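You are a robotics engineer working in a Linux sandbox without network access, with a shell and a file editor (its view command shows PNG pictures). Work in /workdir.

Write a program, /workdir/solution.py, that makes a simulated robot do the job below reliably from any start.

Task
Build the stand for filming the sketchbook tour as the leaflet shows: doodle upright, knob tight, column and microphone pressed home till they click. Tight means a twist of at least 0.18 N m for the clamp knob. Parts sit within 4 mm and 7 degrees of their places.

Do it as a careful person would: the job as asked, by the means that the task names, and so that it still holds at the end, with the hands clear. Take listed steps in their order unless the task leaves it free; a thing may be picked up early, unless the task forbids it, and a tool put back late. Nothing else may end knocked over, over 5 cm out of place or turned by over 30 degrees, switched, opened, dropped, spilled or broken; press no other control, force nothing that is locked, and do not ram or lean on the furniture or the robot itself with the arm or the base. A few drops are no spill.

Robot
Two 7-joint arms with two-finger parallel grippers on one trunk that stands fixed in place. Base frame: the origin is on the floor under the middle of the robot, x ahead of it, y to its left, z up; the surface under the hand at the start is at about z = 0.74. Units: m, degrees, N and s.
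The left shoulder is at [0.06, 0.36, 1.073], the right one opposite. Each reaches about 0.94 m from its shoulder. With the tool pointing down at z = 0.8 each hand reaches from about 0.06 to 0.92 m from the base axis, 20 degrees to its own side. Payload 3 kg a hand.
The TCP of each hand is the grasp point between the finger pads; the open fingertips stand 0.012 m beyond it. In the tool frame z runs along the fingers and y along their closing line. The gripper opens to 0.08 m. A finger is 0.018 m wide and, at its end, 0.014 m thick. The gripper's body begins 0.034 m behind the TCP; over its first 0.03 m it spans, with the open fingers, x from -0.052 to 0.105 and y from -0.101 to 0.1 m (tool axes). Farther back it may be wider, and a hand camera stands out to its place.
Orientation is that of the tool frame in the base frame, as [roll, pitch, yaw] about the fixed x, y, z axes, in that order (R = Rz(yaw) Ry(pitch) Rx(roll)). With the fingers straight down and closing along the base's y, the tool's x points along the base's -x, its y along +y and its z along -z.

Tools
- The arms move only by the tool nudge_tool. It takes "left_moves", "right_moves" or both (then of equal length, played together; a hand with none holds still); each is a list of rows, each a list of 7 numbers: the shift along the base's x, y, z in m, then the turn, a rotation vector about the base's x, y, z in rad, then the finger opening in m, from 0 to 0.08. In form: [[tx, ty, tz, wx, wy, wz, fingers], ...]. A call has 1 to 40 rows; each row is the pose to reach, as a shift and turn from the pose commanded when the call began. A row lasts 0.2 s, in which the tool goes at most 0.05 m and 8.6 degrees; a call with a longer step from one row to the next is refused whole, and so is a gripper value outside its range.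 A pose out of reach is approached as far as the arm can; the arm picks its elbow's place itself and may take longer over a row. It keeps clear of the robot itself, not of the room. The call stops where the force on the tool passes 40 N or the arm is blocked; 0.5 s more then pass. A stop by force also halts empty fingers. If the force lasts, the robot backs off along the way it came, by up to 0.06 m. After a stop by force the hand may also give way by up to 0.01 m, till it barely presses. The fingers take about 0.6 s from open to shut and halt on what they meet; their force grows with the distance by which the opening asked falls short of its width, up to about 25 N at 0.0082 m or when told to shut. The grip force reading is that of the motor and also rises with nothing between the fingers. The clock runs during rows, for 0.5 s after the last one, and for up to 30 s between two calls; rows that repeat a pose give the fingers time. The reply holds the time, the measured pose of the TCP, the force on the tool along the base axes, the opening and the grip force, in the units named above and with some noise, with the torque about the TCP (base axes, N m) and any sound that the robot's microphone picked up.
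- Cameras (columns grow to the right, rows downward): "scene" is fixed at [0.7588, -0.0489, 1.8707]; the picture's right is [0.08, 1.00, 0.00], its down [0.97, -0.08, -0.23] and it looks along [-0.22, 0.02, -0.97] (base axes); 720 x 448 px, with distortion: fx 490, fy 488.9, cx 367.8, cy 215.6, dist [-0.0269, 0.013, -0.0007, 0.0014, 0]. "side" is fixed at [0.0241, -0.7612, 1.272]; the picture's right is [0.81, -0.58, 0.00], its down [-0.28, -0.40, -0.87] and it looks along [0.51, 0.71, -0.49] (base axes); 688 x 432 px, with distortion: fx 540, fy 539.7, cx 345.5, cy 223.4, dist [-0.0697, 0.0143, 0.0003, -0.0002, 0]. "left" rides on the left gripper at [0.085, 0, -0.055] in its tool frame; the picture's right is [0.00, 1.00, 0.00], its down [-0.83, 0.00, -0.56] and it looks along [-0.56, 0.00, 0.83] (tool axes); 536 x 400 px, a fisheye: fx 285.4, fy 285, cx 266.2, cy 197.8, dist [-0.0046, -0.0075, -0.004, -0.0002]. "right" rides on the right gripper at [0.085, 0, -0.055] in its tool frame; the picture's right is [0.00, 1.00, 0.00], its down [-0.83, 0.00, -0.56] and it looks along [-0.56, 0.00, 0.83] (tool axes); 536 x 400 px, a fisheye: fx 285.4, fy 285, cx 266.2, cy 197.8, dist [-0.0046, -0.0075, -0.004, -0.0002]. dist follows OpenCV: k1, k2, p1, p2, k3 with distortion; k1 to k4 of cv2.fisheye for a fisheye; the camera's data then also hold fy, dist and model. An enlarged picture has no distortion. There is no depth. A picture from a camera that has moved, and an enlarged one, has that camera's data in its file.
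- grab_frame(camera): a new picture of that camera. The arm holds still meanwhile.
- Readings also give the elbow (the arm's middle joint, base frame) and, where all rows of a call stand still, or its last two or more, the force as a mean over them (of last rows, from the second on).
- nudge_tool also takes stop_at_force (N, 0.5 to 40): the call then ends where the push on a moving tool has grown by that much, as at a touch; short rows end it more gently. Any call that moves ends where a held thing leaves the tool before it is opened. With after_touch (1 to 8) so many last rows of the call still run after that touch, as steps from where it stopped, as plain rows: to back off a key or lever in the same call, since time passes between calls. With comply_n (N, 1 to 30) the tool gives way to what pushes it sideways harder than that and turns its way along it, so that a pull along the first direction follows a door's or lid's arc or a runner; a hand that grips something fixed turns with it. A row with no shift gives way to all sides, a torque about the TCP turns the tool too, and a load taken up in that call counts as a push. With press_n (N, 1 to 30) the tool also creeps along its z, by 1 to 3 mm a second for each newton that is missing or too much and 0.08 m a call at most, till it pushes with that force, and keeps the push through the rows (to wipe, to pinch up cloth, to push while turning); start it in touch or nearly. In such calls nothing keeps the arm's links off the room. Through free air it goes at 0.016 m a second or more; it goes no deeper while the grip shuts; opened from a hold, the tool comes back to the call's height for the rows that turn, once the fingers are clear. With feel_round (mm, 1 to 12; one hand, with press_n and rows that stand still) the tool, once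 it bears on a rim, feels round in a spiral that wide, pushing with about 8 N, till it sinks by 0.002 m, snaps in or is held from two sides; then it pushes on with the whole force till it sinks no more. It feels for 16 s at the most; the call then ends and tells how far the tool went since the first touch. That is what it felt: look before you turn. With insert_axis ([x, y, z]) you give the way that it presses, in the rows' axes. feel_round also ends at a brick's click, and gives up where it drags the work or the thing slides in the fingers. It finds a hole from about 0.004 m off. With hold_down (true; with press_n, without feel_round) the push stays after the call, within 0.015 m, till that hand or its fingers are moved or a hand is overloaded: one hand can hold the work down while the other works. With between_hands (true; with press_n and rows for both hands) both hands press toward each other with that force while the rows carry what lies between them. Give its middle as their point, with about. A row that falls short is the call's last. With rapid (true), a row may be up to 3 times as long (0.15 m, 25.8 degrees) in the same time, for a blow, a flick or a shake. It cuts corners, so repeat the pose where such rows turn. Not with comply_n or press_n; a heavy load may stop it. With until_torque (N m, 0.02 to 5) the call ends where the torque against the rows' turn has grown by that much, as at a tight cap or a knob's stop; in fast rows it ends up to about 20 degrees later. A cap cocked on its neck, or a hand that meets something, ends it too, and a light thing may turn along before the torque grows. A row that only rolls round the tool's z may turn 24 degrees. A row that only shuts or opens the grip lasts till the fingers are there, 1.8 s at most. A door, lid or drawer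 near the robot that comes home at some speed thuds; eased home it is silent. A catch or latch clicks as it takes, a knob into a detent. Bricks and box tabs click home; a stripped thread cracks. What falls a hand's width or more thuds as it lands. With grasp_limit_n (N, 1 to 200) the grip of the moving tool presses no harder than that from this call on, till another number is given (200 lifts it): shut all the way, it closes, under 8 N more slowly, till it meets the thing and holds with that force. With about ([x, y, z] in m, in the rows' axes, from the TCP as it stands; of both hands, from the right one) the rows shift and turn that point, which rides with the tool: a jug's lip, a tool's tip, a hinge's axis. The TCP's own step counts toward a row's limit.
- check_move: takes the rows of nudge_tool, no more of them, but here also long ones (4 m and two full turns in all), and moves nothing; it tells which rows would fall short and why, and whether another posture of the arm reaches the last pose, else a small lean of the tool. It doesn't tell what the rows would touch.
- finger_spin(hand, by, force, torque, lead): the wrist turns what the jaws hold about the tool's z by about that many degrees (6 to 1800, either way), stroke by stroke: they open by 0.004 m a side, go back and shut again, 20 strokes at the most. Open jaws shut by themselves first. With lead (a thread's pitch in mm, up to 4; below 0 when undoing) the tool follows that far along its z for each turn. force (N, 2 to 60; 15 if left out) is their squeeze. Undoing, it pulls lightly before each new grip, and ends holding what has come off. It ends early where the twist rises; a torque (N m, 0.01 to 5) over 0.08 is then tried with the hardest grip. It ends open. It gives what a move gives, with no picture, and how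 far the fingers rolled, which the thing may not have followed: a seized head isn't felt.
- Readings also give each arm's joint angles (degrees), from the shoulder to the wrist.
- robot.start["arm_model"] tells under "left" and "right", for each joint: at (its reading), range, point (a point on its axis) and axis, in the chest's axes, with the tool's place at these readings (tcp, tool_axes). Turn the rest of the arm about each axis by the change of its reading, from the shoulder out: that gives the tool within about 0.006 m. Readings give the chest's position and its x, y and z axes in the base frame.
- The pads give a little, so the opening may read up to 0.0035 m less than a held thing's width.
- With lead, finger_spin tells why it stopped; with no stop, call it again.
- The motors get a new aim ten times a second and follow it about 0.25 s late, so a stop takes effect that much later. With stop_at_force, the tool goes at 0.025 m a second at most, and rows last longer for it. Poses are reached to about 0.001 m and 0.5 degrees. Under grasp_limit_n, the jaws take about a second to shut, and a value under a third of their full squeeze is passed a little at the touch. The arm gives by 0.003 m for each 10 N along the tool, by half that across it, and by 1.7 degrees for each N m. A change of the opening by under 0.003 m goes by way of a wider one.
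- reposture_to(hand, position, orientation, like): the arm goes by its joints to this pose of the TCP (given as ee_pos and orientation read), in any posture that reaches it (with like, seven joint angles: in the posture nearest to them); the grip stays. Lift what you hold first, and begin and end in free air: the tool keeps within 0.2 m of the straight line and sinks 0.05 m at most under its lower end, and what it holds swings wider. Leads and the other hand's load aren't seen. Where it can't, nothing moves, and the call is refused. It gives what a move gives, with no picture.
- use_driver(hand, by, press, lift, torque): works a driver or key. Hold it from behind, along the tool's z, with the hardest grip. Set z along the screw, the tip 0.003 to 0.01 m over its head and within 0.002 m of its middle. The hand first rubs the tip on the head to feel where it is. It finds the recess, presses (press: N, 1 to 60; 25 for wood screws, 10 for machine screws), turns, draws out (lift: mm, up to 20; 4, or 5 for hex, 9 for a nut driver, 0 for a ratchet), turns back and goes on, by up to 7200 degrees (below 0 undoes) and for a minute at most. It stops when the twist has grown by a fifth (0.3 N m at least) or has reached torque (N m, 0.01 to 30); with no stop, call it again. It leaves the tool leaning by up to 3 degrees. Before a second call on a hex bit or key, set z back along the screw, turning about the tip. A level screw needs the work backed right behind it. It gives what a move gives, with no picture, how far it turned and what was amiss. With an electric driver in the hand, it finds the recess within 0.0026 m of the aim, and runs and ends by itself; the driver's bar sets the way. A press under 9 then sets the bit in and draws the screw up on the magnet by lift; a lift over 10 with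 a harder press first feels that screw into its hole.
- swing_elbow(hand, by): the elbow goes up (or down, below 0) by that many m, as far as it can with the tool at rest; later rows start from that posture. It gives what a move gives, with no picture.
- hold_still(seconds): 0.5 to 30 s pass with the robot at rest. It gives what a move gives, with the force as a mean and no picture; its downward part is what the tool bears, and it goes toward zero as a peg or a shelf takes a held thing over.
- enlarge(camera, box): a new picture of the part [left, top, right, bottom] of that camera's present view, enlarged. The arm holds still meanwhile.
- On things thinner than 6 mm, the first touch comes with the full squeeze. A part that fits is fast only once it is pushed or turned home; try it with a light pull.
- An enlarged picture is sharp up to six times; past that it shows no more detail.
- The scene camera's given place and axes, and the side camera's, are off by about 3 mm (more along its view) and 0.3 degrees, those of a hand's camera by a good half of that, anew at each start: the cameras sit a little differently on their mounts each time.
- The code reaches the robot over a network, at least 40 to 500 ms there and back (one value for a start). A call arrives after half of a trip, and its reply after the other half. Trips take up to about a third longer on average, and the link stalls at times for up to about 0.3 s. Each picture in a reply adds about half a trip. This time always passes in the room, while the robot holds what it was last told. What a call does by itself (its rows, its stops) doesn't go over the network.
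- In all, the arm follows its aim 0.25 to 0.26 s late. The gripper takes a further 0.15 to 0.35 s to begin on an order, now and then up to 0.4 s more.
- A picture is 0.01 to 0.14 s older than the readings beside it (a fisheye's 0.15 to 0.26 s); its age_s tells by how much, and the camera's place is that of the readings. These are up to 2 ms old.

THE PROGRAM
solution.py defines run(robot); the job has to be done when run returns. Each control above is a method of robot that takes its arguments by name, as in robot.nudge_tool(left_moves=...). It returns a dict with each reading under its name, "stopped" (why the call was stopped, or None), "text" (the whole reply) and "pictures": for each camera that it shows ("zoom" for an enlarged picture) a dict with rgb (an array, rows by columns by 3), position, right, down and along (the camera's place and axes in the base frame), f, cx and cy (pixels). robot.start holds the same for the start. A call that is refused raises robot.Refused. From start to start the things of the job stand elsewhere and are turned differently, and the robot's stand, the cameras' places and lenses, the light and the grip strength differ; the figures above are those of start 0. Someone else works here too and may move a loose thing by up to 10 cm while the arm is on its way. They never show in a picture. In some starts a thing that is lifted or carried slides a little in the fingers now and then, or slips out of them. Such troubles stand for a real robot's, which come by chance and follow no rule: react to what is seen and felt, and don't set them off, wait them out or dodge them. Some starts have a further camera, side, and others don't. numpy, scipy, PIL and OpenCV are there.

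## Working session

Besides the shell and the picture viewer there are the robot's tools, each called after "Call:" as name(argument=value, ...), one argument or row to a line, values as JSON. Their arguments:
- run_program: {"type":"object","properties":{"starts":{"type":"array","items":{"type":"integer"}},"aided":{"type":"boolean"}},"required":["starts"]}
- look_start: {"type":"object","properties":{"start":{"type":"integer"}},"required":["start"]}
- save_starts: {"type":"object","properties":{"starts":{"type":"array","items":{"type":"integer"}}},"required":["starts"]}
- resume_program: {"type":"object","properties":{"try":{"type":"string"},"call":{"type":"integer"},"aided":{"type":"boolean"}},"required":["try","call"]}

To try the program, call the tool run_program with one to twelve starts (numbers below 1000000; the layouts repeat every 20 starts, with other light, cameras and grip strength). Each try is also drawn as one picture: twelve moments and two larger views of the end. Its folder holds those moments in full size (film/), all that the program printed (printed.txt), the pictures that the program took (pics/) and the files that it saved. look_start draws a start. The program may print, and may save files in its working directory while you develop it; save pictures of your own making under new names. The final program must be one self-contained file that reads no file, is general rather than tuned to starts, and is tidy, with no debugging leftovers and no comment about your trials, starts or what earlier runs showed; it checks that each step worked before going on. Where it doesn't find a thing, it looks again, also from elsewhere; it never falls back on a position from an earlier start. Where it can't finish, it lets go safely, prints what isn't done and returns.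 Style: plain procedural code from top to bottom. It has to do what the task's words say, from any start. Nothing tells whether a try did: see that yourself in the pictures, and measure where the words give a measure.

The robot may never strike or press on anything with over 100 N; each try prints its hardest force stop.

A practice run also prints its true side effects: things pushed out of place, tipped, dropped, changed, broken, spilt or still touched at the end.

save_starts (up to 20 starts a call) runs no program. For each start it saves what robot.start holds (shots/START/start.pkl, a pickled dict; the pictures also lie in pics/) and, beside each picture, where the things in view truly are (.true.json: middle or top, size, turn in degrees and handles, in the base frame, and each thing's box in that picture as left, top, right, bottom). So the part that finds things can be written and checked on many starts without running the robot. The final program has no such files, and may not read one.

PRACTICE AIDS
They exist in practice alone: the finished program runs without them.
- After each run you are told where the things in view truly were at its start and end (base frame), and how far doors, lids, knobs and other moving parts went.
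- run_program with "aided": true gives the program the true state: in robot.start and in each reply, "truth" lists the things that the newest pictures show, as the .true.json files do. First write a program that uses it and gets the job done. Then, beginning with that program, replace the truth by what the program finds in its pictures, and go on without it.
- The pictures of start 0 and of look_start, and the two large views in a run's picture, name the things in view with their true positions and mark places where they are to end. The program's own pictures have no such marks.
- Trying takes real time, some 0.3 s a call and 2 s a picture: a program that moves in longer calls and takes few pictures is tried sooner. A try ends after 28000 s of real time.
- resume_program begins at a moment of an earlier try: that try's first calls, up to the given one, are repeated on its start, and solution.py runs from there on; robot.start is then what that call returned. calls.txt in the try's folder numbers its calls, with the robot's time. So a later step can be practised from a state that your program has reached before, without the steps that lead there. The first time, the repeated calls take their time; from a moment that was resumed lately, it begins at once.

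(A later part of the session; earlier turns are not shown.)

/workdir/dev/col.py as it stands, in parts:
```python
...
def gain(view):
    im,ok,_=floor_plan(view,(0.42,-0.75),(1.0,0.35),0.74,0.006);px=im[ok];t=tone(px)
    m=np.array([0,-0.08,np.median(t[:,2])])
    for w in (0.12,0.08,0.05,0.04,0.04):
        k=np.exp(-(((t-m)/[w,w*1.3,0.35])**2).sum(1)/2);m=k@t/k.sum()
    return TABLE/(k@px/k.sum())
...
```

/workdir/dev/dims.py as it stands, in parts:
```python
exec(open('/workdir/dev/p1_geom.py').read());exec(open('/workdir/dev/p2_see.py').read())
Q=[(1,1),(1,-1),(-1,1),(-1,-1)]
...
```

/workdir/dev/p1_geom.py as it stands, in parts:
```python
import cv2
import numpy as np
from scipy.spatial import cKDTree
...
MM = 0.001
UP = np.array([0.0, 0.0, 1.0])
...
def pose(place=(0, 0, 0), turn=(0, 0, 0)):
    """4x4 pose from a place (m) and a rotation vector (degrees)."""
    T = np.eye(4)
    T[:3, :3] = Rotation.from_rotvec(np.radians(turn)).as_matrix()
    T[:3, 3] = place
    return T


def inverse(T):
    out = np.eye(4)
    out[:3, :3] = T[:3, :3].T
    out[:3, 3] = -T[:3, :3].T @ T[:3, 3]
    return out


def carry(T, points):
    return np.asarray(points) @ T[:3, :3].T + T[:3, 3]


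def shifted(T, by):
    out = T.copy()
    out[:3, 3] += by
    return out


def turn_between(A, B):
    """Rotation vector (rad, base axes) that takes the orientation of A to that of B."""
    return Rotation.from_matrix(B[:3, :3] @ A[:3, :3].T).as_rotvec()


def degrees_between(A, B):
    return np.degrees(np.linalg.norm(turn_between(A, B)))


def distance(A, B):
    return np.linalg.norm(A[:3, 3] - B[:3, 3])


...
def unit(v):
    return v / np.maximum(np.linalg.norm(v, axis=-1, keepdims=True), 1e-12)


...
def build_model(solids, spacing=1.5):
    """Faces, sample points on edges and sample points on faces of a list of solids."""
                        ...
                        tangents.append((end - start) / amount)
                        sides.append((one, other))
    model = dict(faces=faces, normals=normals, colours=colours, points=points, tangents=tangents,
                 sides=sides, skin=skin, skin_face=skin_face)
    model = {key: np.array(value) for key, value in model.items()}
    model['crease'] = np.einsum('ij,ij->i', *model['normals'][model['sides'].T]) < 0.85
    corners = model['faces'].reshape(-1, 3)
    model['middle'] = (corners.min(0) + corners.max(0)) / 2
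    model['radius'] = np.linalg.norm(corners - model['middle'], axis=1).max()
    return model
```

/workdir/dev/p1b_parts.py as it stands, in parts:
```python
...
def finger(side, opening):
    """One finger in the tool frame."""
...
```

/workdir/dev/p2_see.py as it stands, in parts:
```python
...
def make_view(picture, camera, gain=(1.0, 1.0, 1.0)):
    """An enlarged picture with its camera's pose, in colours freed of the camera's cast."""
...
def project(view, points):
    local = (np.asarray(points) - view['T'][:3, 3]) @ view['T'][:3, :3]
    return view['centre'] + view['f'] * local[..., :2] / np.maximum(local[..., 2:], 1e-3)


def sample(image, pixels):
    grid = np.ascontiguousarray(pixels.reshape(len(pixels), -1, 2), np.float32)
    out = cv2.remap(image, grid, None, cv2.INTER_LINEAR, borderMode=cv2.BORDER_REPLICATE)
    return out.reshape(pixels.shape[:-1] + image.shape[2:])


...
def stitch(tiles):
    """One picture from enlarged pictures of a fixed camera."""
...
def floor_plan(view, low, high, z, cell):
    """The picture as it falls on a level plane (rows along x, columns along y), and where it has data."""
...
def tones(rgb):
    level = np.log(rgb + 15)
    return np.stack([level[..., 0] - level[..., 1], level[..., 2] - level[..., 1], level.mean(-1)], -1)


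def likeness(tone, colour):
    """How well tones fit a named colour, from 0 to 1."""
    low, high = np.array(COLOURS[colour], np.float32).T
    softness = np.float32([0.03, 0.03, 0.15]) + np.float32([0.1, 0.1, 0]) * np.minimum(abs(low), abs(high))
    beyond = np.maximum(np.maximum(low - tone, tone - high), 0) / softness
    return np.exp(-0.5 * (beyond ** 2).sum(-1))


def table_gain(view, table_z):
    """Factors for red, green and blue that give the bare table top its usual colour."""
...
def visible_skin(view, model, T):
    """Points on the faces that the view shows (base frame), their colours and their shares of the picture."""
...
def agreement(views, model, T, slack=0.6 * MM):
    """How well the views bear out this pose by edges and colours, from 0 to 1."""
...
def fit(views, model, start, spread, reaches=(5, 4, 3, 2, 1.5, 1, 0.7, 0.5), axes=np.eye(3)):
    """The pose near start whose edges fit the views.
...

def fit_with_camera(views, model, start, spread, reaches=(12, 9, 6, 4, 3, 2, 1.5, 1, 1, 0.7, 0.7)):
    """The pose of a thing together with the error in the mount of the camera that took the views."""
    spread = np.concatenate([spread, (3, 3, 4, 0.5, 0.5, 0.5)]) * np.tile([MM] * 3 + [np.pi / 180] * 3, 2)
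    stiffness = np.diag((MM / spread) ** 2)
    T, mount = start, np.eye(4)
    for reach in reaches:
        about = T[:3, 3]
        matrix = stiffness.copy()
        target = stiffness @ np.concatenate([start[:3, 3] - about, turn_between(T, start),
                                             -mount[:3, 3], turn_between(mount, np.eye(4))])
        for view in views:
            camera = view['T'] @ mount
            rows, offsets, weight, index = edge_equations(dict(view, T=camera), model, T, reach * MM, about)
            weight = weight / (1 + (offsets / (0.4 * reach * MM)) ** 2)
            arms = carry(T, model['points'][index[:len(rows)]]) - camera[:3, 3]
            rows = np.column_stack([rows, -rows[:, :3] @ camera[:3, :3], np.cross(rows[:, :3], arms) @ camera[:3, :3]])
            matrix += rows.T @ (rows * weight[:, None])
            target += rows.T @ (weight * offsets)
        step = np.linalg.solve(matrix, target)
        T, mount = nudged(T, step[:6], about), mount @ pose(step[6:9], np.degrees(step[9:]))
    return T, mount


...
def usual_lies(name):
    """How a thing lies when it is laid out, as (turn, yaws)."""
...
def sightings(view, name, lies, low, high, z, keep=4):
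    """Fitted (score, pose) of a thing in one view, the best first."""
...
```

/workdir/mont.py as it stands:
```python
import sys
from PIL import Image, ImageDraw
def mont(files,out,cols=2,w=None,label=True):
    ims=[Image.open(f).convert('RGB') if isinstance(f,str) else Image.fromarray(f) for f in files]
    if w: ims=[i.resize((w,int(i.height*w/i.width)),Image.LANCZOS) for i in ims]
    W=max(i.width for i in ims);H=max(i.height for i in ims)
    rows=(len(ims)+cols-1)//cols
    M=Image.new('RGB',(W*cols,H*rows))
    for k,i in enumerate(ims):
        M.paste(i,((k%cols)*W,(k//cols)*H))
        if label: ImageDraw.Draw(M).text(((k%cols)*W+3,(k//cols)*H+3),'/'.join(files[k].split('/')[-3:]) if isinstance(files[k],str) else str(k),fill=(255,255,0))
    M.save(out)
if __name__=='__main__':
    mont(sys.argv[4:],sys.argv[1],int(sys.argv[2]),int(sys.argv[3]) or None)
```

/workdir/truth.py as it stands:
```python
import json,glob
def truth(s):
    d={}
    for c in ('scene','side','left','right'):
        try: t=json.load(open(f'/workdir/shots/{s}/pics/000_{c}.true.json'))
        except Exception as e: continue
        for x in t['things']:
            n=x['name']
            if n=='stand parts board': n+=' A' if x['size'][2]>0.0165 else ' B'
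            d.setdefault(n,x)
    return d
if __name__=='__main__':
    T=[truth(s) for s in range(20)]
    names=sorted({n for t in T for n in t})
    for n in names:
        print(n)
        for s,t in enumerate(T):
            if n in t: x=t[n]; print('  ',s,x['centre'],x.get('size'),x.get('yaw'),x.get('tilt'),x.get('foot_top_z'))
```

```bash
cd /workdir; python3 - <<'E'
p='dev/p2_see.py';s=open(p).read()
s=s.replace("reaches=(12, 9, 6, 4, 3, 2, 1.5, 1, 1, 0.7, 0.7)):","reaches=(12, 12, 9, 9, 6, 6, 4, 4, 4, 3, 3, 2, 2, 1.5, 1, 1, 0.7)):")
s=s.replace("(3, 3, 4, 0.5, 0.5, 0.5)","(0.6, 0.6, 1.0, 0.06, 0.06, 0.04)")
open(p,'w').write(s)
p='dev/p1_geom.py';s=open(p).read()
s=s.replace("import cv2\n","from types import SimpleNamespace\n\nimport cv2\n",1)
s=s.replace("""    model['radius'] =""","""    model['half'] = corners.max(0) - model['middle']
    model['shell'] = np.concatenate([model['skin'], model['points'][::2]])
    model['radius'] =""")
open(p,'w').write(s)
E
cat > dev/p3_robot.py <<'E'


# ---------------------------------------------------------------- the arms

HANDS = {'left': 1, 'right': -1}
DOWN = np.diag([-1.0, 1.0, -1.0, 1.0])
WIDE = 0.08


class Setback(Exception):
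    """A step did not work out and has to be taken up again."""


def call(job, control, **arguments):
    reply = getattr(job.robot, control)(**arguments)
    job.readings.update(reply)
    return reply


def tool(job, hand):
    T = np.eye(4)
    T[:3, :3] = Rotation.from_euler('xyz', job.readings[hand + '_orientation'], degrees=True).as_matrix()
    T[:3, 3] = job.readings[hand + '_ee_pos']
    return T


def tool_pose(place, yaw, lean=(0, 0)):
    """The tool pointing down, turned by a yaw and then leant by a level rotation vector (degrees)."""
    return pose(place, (lean[0], lean[1], 0)) @ pose(turn=(0, 0, yaw)) @ DOWN


def lean_of(T):
    return np.degrees(np.arccos(np.clip(-T[2, 2], -1, 1)))


def heading(hand, T):
    return np.degrees(np.arctan2(T[1, 3] - 0.36 * HANDS[hand], T[0, 3] - 0.06))


def unfold(hand, T):
    """Place, yaw and lean of a tool pose as six numbers, the yaw counted within the wrist's range."""
    lean = unit(np.cross(T[:3, 2], UP)) * lean_of(T)
    upright = pose(turn=-lean) @ T @ DOWN
    middle = heading(hand, T) - 45 * HANDS[hand]
    yaw = middle + (np.degrees(np.arctan2(upright[1, 0], upright[0, 0])) - middle + 180) % 360 - 180
    return np.array([*T[:3, 3], yaw, *lean[:2]])


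def backed(T, by):
    return shifted(T, -by * T[:3, 2])


def joint_frames(arm, angles):
    """Points and axes of the joints and the pose of the tool at these joint angles (rad), in the base frame."""
    T, points, axes = arm['chest'], [], []
    for point, axis, turn in zip(arm['point'], arm['axis'], angles - arm['at']):
        points.append(T[:3, :3] @ point + T[:3, 3])
        axes.append(T[:3, :3] @ axis)
        hinge = np.eye(4)
        hinge[:3, :3] = cv2.Rodrigues(axis * turn)[0]
        hinge[:3, 3] = point - hinge[:3, :3] @ point
        T = T @ hinge
    return np.array(points), np.array(axes), T @ arm['tool']


def posture(job, hand, T):
    """Joint angles (rad) with the elbow up that reach a tool pose, or None."""
    arm = job.arms[hand]
    easy = np.radians([-HANDS[hand] * heading(hand, T), 20, 0, 100, 0, 60,
                       HANDS[hand] * (unfold(hand, T)[3] - heading(hand, T))])
    angles = easy
    for count in range(45):
        points, axes, now = joint_frames(arm, angles)
        error = np.concatenate([T[:3, 3] - now[:3, 3], 0.3 * turn_between(now, T)])
        if count > 6 and np.linalg.norm(error) < 0.5 * MM:
            return angles
        slope = np.vstack([np.cross(axes, now[:3, 3] - points).T, 0.3 * axes.T])
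        pull = (easy - angles) * [0.1, 0, 0.2, 0, 0.1, 0, 0] * (count < 6)
        step = pull + slope.T @ np.linalg.solve(slope @ slope.T + 1e-4 * np.eye(6), error - slope @ pull)
        angles = np.clip(angles + step / max(1, abs(step).max() / 0.5), *arm['limits'])
    return None


def read_arm(start, hand):
    model = start['arm_model'][hand]
    chest, end = pose(start['chest position']), pose(model['tcp'])
    chest[:3, :3], end[:3, :3] = np.transpose(start['chest axes']), np.transpose(model['tool_axes'])
    limits = np.array(model['range']).T + [[8], [-8]]
    limits[0, 3] = 34
    return dict(chest=chest, tool=end, point=np.array(model['point']), axis=unit(np.array(model['axis'])),
                at=np.radians(model['at']), limits=np.radians(limits))


def between(hand, start, end, step, turn):
    """Tool poses from start to end, at most a step (m) and a turn (degrees) apart."""
    a, b = unfold(hand, start), unfold(hand, end)
    count = max(distance(start, end) / step, (abs(b[3] - a[3]) + 0.7 * np.linalg.norm(b[4:] - a[4:])) / turn,
                np.linalg.norm(b[4:] - a[4:]) / turn)
    return [tool_pose(c[:3], c[3], c[4:]) for c in np.linspace(a, b, int(count) + 2)[1:]]


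def rows_through(job, hand, poses, openings=None):
    now = tool(job, hand)
    openings = np.broadcast_to(job.opening[hand] if openings is None else openings, len(poses))
    return [[*map(float, T[:3, 3] - now[:3, 3]), *map(float, turn_between(now, T)), float(opening)]
            for T, opening in zip(poses, openings)]


def still_held(job, hand):
    return job.readings[hand + '_opening'] > job.held.width - 7 * MM


def play(job, hand, poses, **options):
    """Takes the tool through poses, one for each row. Tells why it was stopped, if it was."""
    while poses:
        now = tool(job, hand)
        count = next((k for k, T in enumerate(poses) if k == 40 or degrees_between(now, T) > 165), len(poses))
        reply = call(job, 'nudge_tool', **{hand + '_moves': rows_through(job, hand, poses[:count])}, **options)
        if job.held and job.held.hand == hand and not still_held(job, hand):
            raise Setback('the %s slipped out of the fingers' % job.held.name)
        if reply['stopped']:
            return reply['stopped']
        poses = poses[count:]
    return None


def move(job, hand, *ends, within=2 * MM):
    """Moves through free air by way of some poses, and settles on the last."""
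    for _ in range(4):
        poses = [tool(job, hand)]
        for end in ends:
            poses += between(hand, poses[-1], end, 0.03 if job.held else 0.04, 7)
        stopped = play(job, hand, poses[1:] + poses[-1:] * 2)
        if stopped:
            raise Setback('the %s arm was stopped: %s' % (hand, stopped))
        ends = ends[-1:]
        if distance(tool(job, hand), ends[0]) < within and degrees_between(tool(job, hand), ends[0]) < within / MM:
            return
    if distance(tool(job, hand), ends[0]) > 3 * MM or degrees_between(tool(job, hand), ends[0]) > 2:
        raise Setback('the %s arm fell short' % hand)


def feel(job, hand, end, force, step=4 * MM):
    """Moves until the tool is at a pose or touches something. Tells whether it touched."""
    return play(job, hand, between(hand, tool(job, hand), end, step, 2), stop_at_force=force) is not None


def set_fingers(job, hand, opening):
    job.opening[hand] = opening
    call(job, 'nudge_tool', **{hand + '_moves': rows_through(job, hand, [tool(job, hand)] * 3)})


# ---------------------------------------------------------------- keeping clear

def gripper_boxes(opening):
    """Middles and half sizes of boxes round the gripper, in the tool frame; those behind the fingers with room to spare."""
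    half = opening / MM / 2
    spans = [(-25, 25, -105, 105, -50, -31), (-33, 33, -105, 105, -112, -50), (-55, -25, -19, 19, -85, -39),
             (72, 113, -19, 19, -86, -44), (52, 75, -10, 10, -92, -62), (30, 52, -10, 10, -102, -72),
             (-48, 48, -48, 48, -175, -105), (-92, -45, -36, 36, -160, -108)]
    for x, inner, outer, low, high in [(8.8, 0, 14.5, -5, 12.3), (10, 4, 20, -14, -5), (10.5, 7, 26, -34, -14)]:
        spans += [(-x, x, half + inner, half + outer, low, high), (-x, x, -half - outer, -half - inner, low, high)]
    spans = np.array(spans).reshape(-1, 3, 2) * MM
    return spans.mean(2), (spans[..., 1] - spans[..., 0]) / 2


def box_gap(job, T, middles, halves, points, far=25 * MM):
    """The least gap between boxes that ride on a pose and the table or some points, up to a far one."""
    centres, extents = carry(T, middles), halves @ abs(T[:3, :3]).T
    low, high = (centres - extents).min(0), (centres + extents).max(0)
    near = points[points[:, 2] > low[2] - far]
    near = carry(inverse(T), near[((near > low - far) & (near < high + far)).all(1)])
    gap = min(far, low[2] - job.table)
    for middle, half in zip(middles, halves):
        x, y, z = (abs(near - middle) - half).T
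        gap = min(gap, np.maximum(np.maximum(x, y), z).min(initial=far))
    return gap


def hand_gap(job, T, opening, points):
    return box_gap(job, T, *gripper_boxes(opening), points)


def part_gap(job, name, T, points):
    return box_gap(job, T, MODELS[name]['middle'][None], MODELS[name]['half'][None], points)


def arm_fits(job, hand, T, points):
    """Whether the arm reaches a tool pose with its wrist and forearm clear."""
    angles = posture(job, hand, T)
    if angles is None:
        return False
    joints = joint_frames(job.arms[hand], angles)[0]
    spine = np.concatenate([np.linspace(joints[3], joints[5], 7), np.linspace(joints[5], backed(T, 0.207)[:3, 3], 3)])
    near = points[points[:, 2] > spine[:, 2].min() - 0.075]
    return spine[:, 2].min() > job.table + 0.08 and np.linalg.norm(near[:, None] - spine, axis=2).min(initial=1) > 0.075


def obstacles(job, without=()):
    clouds = [carry(T, MODELS[name]['shell']) for name, T in job.where.items() if name not in without]
    return np.concatenate(clouds + [job.clutter])


def way_gap(job, T, opening, points):
    gap = hand_gap(job, T, opening, points)
    return min(gap, part_gap(job, job.held.name, T @ job.held.grip, points)) if job.held else gap


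def routes(start, end):
    """Ways from one tool pose to another, from straight to high and drawn in."""
    yield [end]
    for pull in (0, 0.06, 0.14):
        for rise in (0, 0.04, 0.08, 0.13, 0.2):
            height = max(start[2, 3], end[2, 3]) + rise
            raised = [shifted(T, (-pull * (T[0, 3] > 0.45), 0, height - T[2, 3])) for T in (start, end)]
            yield raised + [end]


def travel(job, hand, end, within=2 * MM):
    """Takes the hand, with what it holds, to a pose by a way that is clear and in reach."""
    for other in HANDS:
        if other != hand and other not in job.parked:
            park(job, other)
    job.parked.discard(hand)
    go_round(job, hand, end, within)


def go_round(job, hand, end, within):
    start, points = tool(job, hand), obstacles(job)
    opening = max(job.opening[hand], job.readings[hand + '_opening'])
    gaps = [way_gap(job, T, opening, points) - MM for T in (start, end)]
    clear = []
    for route in routes(start, end):
        poses = [T for a, b in zip([start] + route, route) for T in between(hand, a, b, 0.02, 10)]
        needs = [min(20 * MM, *(gap + 0.25 * distance(T, stop) for gap, stop in zip(gaps, (start, end))))
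                 for T in poses]
        if all(way_gap(job, T, opening, points) >= need for T, need in zip(poses, needs)):
            if all(arm_fits(job, hand, T, points) for T in poses[2::4]):
                clear.append(route)
                if in_reach(job, hand, poses):
                    return move(job, hand, *route, within=within)
                if len(clear) == 3:
                    break
    if not clear:
        raise Setback('there is no clear way for the %s arm' % hand)
    reset_posture(job, hand, end)
    move(job, hand, end, within=within)


def in_reach(job, hand, poses):
    poses = poses[::-1 - len(poses) // 20][::-1]
    reply = call(job, 'check_move', **{hand + '_moves': rows_through(job, hand, poses)})
    return 'fall short' not in reply['text']


def reset_posture(job, hand, end):
    """Goes to a pose by the joints, with the elbow up."""
    orientation = Rotation.from_matrix(end[:3, :3]).as_euler('xyz', degrees=True)
    call(job, 'reposture_to', hand=hand, position=end[:3, 3].tolist(), orientation=orientation.tolist(),
         like=np.degrees(posture(job, hand, end)).tolist())


def park(job, hand):
    side = HANDS[hand]
    go_round(job, hand, tool_pose((0.27, 0.62 * side, 1.1), 30 * side), 10 * MM)
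    job.parked.add(hand)
E
cat > dev/p4_find.py <<'E'


# ---------------------------------------------------------------- finding things

CAMERA = pose((0.085, 0, -0.055)) @ pose(turn=(0, -34.16, 0)) @ pose(turn=(0, 0, 90))
BASE_BLUE = np.array([94.0, 125.0, 136.0])
TABLE_AREA = (0.24, -0.72), (0.98, 0.56)
PARTS = ['battery', 'rest', 'book', 'column', 'long spacer', 'ring light', 'short spacer', 'arm', 'knob',
         'microphone', 'camera']
RAISED = {'book': 13 * MM, 'column': 13 * MM}


def blockers(job):
    found = [(MODELS[name], T) for name, T in job.where.items() if 'board' not in name]
    if job.held:
        found.append((MODELS[job.held.name], tool(job, job.held.hand) @ job.held.grip))
    return found


def hand_view(job, hand, points):
    """An enlarged picture of some points from a hand's camera."""
    lens = job.robot.start['pictures'][hand]
    height, width = lens['rgb'].shape[:2]
    local = carry(inverse(tool(job, hand) @ CAMERA), points)
    angle = np.minimum(np.arctan2(np.linalg.norm(local[:, :2], axis=1), local[:, 2]), 0.8)
    pixels = [lens['cx'], lens['cy']] + lens['f'] * angle[:, None] * unit(local[:, :2])
    half = np.clip(np.ptp(pixels, axis=0).max() / 2 + 14, 50, 170)
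    middle = np.clip((pixels.min(0) + pixels.max(0)) / 2, half, [width - 1 - half, height - 1 - half])
    picture = call(job, 'enlarge', camera=hand, box=[int(n) for n in (*(middle - half), *(middle + half))])
    view = make_view(picture['pictures']['zoom'], hand, job.gain[hand])
    view['T'] = view['T'] @ job.mount[hand]
    fingers = build_model([finger(side, job.readings[hand + '_opening']) for side in (1, -1)], 20)
    view['blockers'] = blockers(job) + [(fingers, tool(job, hand))]
    return view


def outline_points(name, T, margin=0.0):
    points = carry(T, MODELS[name]['shell'][::20])
    return points + margin * unit(points - points.mean(0))


def fixed_view(job, camera):
    """The whole picture of a fixed camera, put together from enlarged parts."""
    height, width = job.robot.start['pictures'][camera]['rgb'].shape[:2]
    tiles = []
    for row in range(3):
        for column in range(3):
            left, top = column * (width - 12) // 3, row * (height - 8) // 3
            box = [left, top, left + (width - 12) // 3 + 12, top + (height - 8) // 3 + 8]
            tiles.append(call(job, 'enlarge', camera=camera, box=box)['pictures']['zoom'])
    picture = stitch(tiles)
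    view = make_view(picture, camera, table_gain(make_view(picture, camera), job.table))
    view['T'] = view['T'] @ job.mount[camera]
    return view


def aim(point, reach, yaw, pitch):
    """The tool pose whose camera looks at a point from so far; at pitch -34 it looks straight down."""
    T = pose(turn=(0, 0, yaw)) @ pose(turn=(0, -pitch, 0)) @ DOWN
    return shifted(T, point - carry(T @ CAMERA, (0, 0, reach)))


def calibrate(job, hand):
    """Learns from views of the base how a hand's camera sits on its mount and how it tints."""
    model, side = MODELS['base'], HANDS[hand]
    views = []
    for yaw, pitch in [(30, -30), (-60, -10), (0, 5), (65, -12)]:
        points = obstacles(job)
        options = [aim(carry(job.where['base'], (0.01, 0, 0.015)), reach, side * yaw * share, pitch + more)
                   for more in (0, 10, 20) for share in (1, 0.6) for reach in (0.24, 0.28)]
        for T in options:
            if hand_gap(job, T, WIDE, points) > 20 * MM and arm_fits(job, hand, T, points):
                travel(job, hand, T, 10 * MM)
                views.append(hand_view(job, hand, outline_points('base', job.where['base'])))
                break
    skin, colours, _ = visible_skin(views[0], model, job.where['base'])
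    job.gain[hand] = BASE_BLUE / np.median(sample(views[0]['rgb'], project(views[0], skin[colours == 'blue'])), axis=0)
    views = [dict(view, rgb=view['rgb'] * np.float32(job.gain[hand]), slopes={}) for view in views]
    base = job.where['base']
    for start in (base, find_near(job, views[0], 'base', base, 0.12)):
        T, mount = fit_with_camera(views, model, start, (20, 20, 10, 0.1, 0.1, 5))
        if min(agreement([dict(view, T=view['T'] @ mount)], model, T) for view in views) > 0.55:
            job.where['base'], job.mount[hand], job.table = T, mount, T[2, 3]
            return
    raise Setback('the %s camera does not make out the base' % hand)


def find_near(job, view, name, T, reach):
    middle = carry(T, MODELS[name]['middle'])[:2]
    found = sightings(view, name, usual_lies(name), middle - reach, middle + reach, job.table + RAISED.get(name, 0))
    return found[0][1] if found else T


def overlaps(job, name, T):
    """Whether a thing in this pose would be inside one that is already known."""
    mine = cKDTree(carry(T, MODELS[name]['shell'][::5])[:, :2])
    for other, place in job.where.items():
        if other not in (name, 'base', 'left board', 'right board', 'leaflet'):
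            theirs = cKDTree(carry(place, MODELS[other]['shell'])[:, :2])
            if np.mean(theirs.query(mine.data, distance_upper_bound=3 * MM)[0] < 1) > 0.45:
                return True
    return False


def find_clutter(job, view):
    """Points round any large coloured heap, such as a cloth, that belongs to no known thing."""
    rgb, shown, grid = floor_plan(view, (0.2, -0.95), (1.1, 0.7), job.table + 0.03, 5 * MM)
    heap = np.uint8(shown & (likeness(tones(rgb) * [1, 1, 0] + [0, 0, 4.5], 'yellow') > 0.2))
    heap = cv2.morphologyEx(cv2.morphologyEx(heap, cv2.MORPH_CLOSE, np.ones((3, 3))), cv2.MORPH_OPEN, np.ones((9, 9)))
    depth = cv2.distanceTransform(heap, cv2.DIST_L2, 3) * 5 * MM
    job.clutter = grid[depth > 0] + np.minimum(2.5 * depth[depth > 0], 0.085)[:, None] * UP


def survey(job):
    """Finds the base, calibrates the cameras on it, and finds everything else in the scene camera's picture."""
    for hand in HANDS:
        move(job, hand, shifted(tool(job, hand), (-0.05, 0, 1.1 - tool(job, hand)[2, 3])), within=10 * MM)
        park(job, hand)
    view = fixed_view(job, 'scene')
    job.where['base'] = sightings(view, 'base', usual_lies('base'), *TABLE_AREA, job.table)[0][1]
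    x, y = job.where['base'][:2, 3]
    find_clutter(job, view)
    areas = {'leaflet': ((x + 0.17, y - 0.3), (x + 0.45, y + 0.3)),
             'left board': ((x - 0.2, y + 0.2), (x + 0.2, y + 0.45)),
             'right board': ((x - 0.2, y - 0.45), (x + 0.2, y - 0.2))}
    job.where['leaflet'] = sightings(view, 'leaflet', usual_lies('leaflet'), *areas['leaflet'], job.table)[0][1]
    for hand in HANDS:
        calibrate(job, hand)
    T, mount = fit_with_camera([view], MODELS['base'], fit([view], MODELS['base'], job.where['base'], (20,) * 6, (15, 12, 8, 4)), (20,) * 6)
    view['T'] = job.where['base'] @ inverse(level_with(T, job.where['base'])) @ view['T']
    for name, area in areas.items():
        found = sightings(view, name, usual_lies(name), *area, job.table)
        if found:
            job.where[name] = found[0][1]
    for name in sorted(PARTS, key=lambda name: name == 'long spacer'):
        spot(job, view, name, usual_lies(name), *TABLE_AREA)


def spot(job, view, name, lies, low, high):
    """Looks for a part in a wide view and notes where it seems to be. Tells whether it was seen."""
    found = sightings(view, name, lies, low, high, job.table + 2 * MM + RAISED.get(name, 0), 7)
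    for score, T in found:
        if score > 0.2 and not overlaps(job, name, T):
            job.where[name] = T
            return True
    return False
E
cat > /tmp/a.py <<'E'
exec(open('/workdir/dev/off.py').read())
for f in ('p3_robot','p4_find'): exec(open(f'/workdir/dev/{f}.py').read())
np.set_printoptions(suppress=True,precision=3,linewidth=200)
print(CAMERA)
st=pickle.load(open('/workdir/shots/0/start.pkl','rb'))
print({k:(v if k!='rgb' else 0) for k,v in st['pictures']['left'].items()})
job=SimpleNamespace(arms={h:read_arm(st,h) for h in HANDS},readings=st)
for h in HANDS:
    t=time.time();q=posture(job,h,tool(job,h));print(np.degrees(q),st[h+'_joint angles'],time.time()-t,unfold(h,tool(job,h)))
    for T in [tool_pose((0.73,0.05,0.95),0),tool_pose((0.7,0.05,0.9),0,(0,-45)),tool_pose((0.65,0.0,0.85),90*-HANDS[h],(-45*HANDS[h],0)),tool_pose((0.6,0.0,0.85),180),tool_pose((0.899,0.336*HANDS[h],0.755),0,(0,-20))]:
        t=time.time();q=posture(job,h,T);print('  ',unfold(h,T),None if q is None else np.degrees(q).round(),round(time.time()-t,3))
E
OMP_NUM_THREADS=1 python3 /tmp/a.py
```

```text
[[ 0.    -0.827 -0.562  0.085]
 [ 1.     0.     0.     0.   ]
 [ 0.    -0.562  0.827 -0.055]
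 [ 0.     0.     0.     1.   ]]
{'position': array([0.422, 0.155, 1.097]), 'right': array([-0.002,  1.   , -0.   ]), 'down': array([0.828, 0.002, 0.561]), 'along': array([ 0.561,  0.001, -0.828]), 'f': 285.4, 'cx': 266.2, 'cy': 197.8, 'fy': 285.0, 'dist': array([-0.005, -0.007, -0.004, -0.   ]), 'model': 'fisheye', 'age_s': 0.232, 'rgb': 0}
[ 24.746  -7.532   0.01  131.749  -0.002  55.778  24.73 ] [19.3, -7.6, 5.3, 131.8, 0.8, 55.8, 24.1] 0.0043544769287109375 [ 0.507  0.154  1.042  0.     0.    -0.   ]
   [ 0.73  0.05  0.95  0.    0.   -0.  ] [25. 41.  0. 76. -0. 63. 25.] 0.003
   [  0.7    0.05   0.9    0.     0.   -45.  ] [ 65.  43. -45. 113. -35.  -5.  74.] 0.003
   [  0.65   0.     0.85 -90.   -45.    -0.  ] [   7.   40.   22.  103.   56.   33. -115.] 0.003
   [   0.6     0.      0.85 -180.      0.     -0.  ] [  34.   34.    0.  105.   -0.   42. -146.] 0.003
   [  0.899   0.336   0.755   0.      0.    -20.   ] [ 2. 75. -0. 51. -1. 34.  2.] 0.003
[  8.629  -9.457  -0.011 140.717   0.001  48.735   8.648] [4.1, -9.5, 4.5, 140.7, 1.0, 48.7, 7.9] 0.0030794143676757812 [ 0.515 -0.291  1.     0.     0.     0.   ]
   [ 0.73  0.05  0.95  0.    0.   -0.  ] [31. 55. -0. 52.  0. 73. 31.] 0.003
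   [  0.7    0.05   0.9    0.     0.   -45.  ] [ 61.  45. -34.  99. -42.   9.  82.] 0.003
   [ 0.65  0.    0.85 90.   45.   -0.  ] [   7.   40.   22.  103.   57.   33. -115.] 0.003
   [  0.6    0.     0.85 180.     0.    -0.  ] [  34.   34.   -0.  105.    0.   42. -146.] 0.003
   [  0.899  -0.336   0.755   0.      0.    -20.   ] [ 2. 74. -0. 51. -1. 34.  2.] 0.003
```

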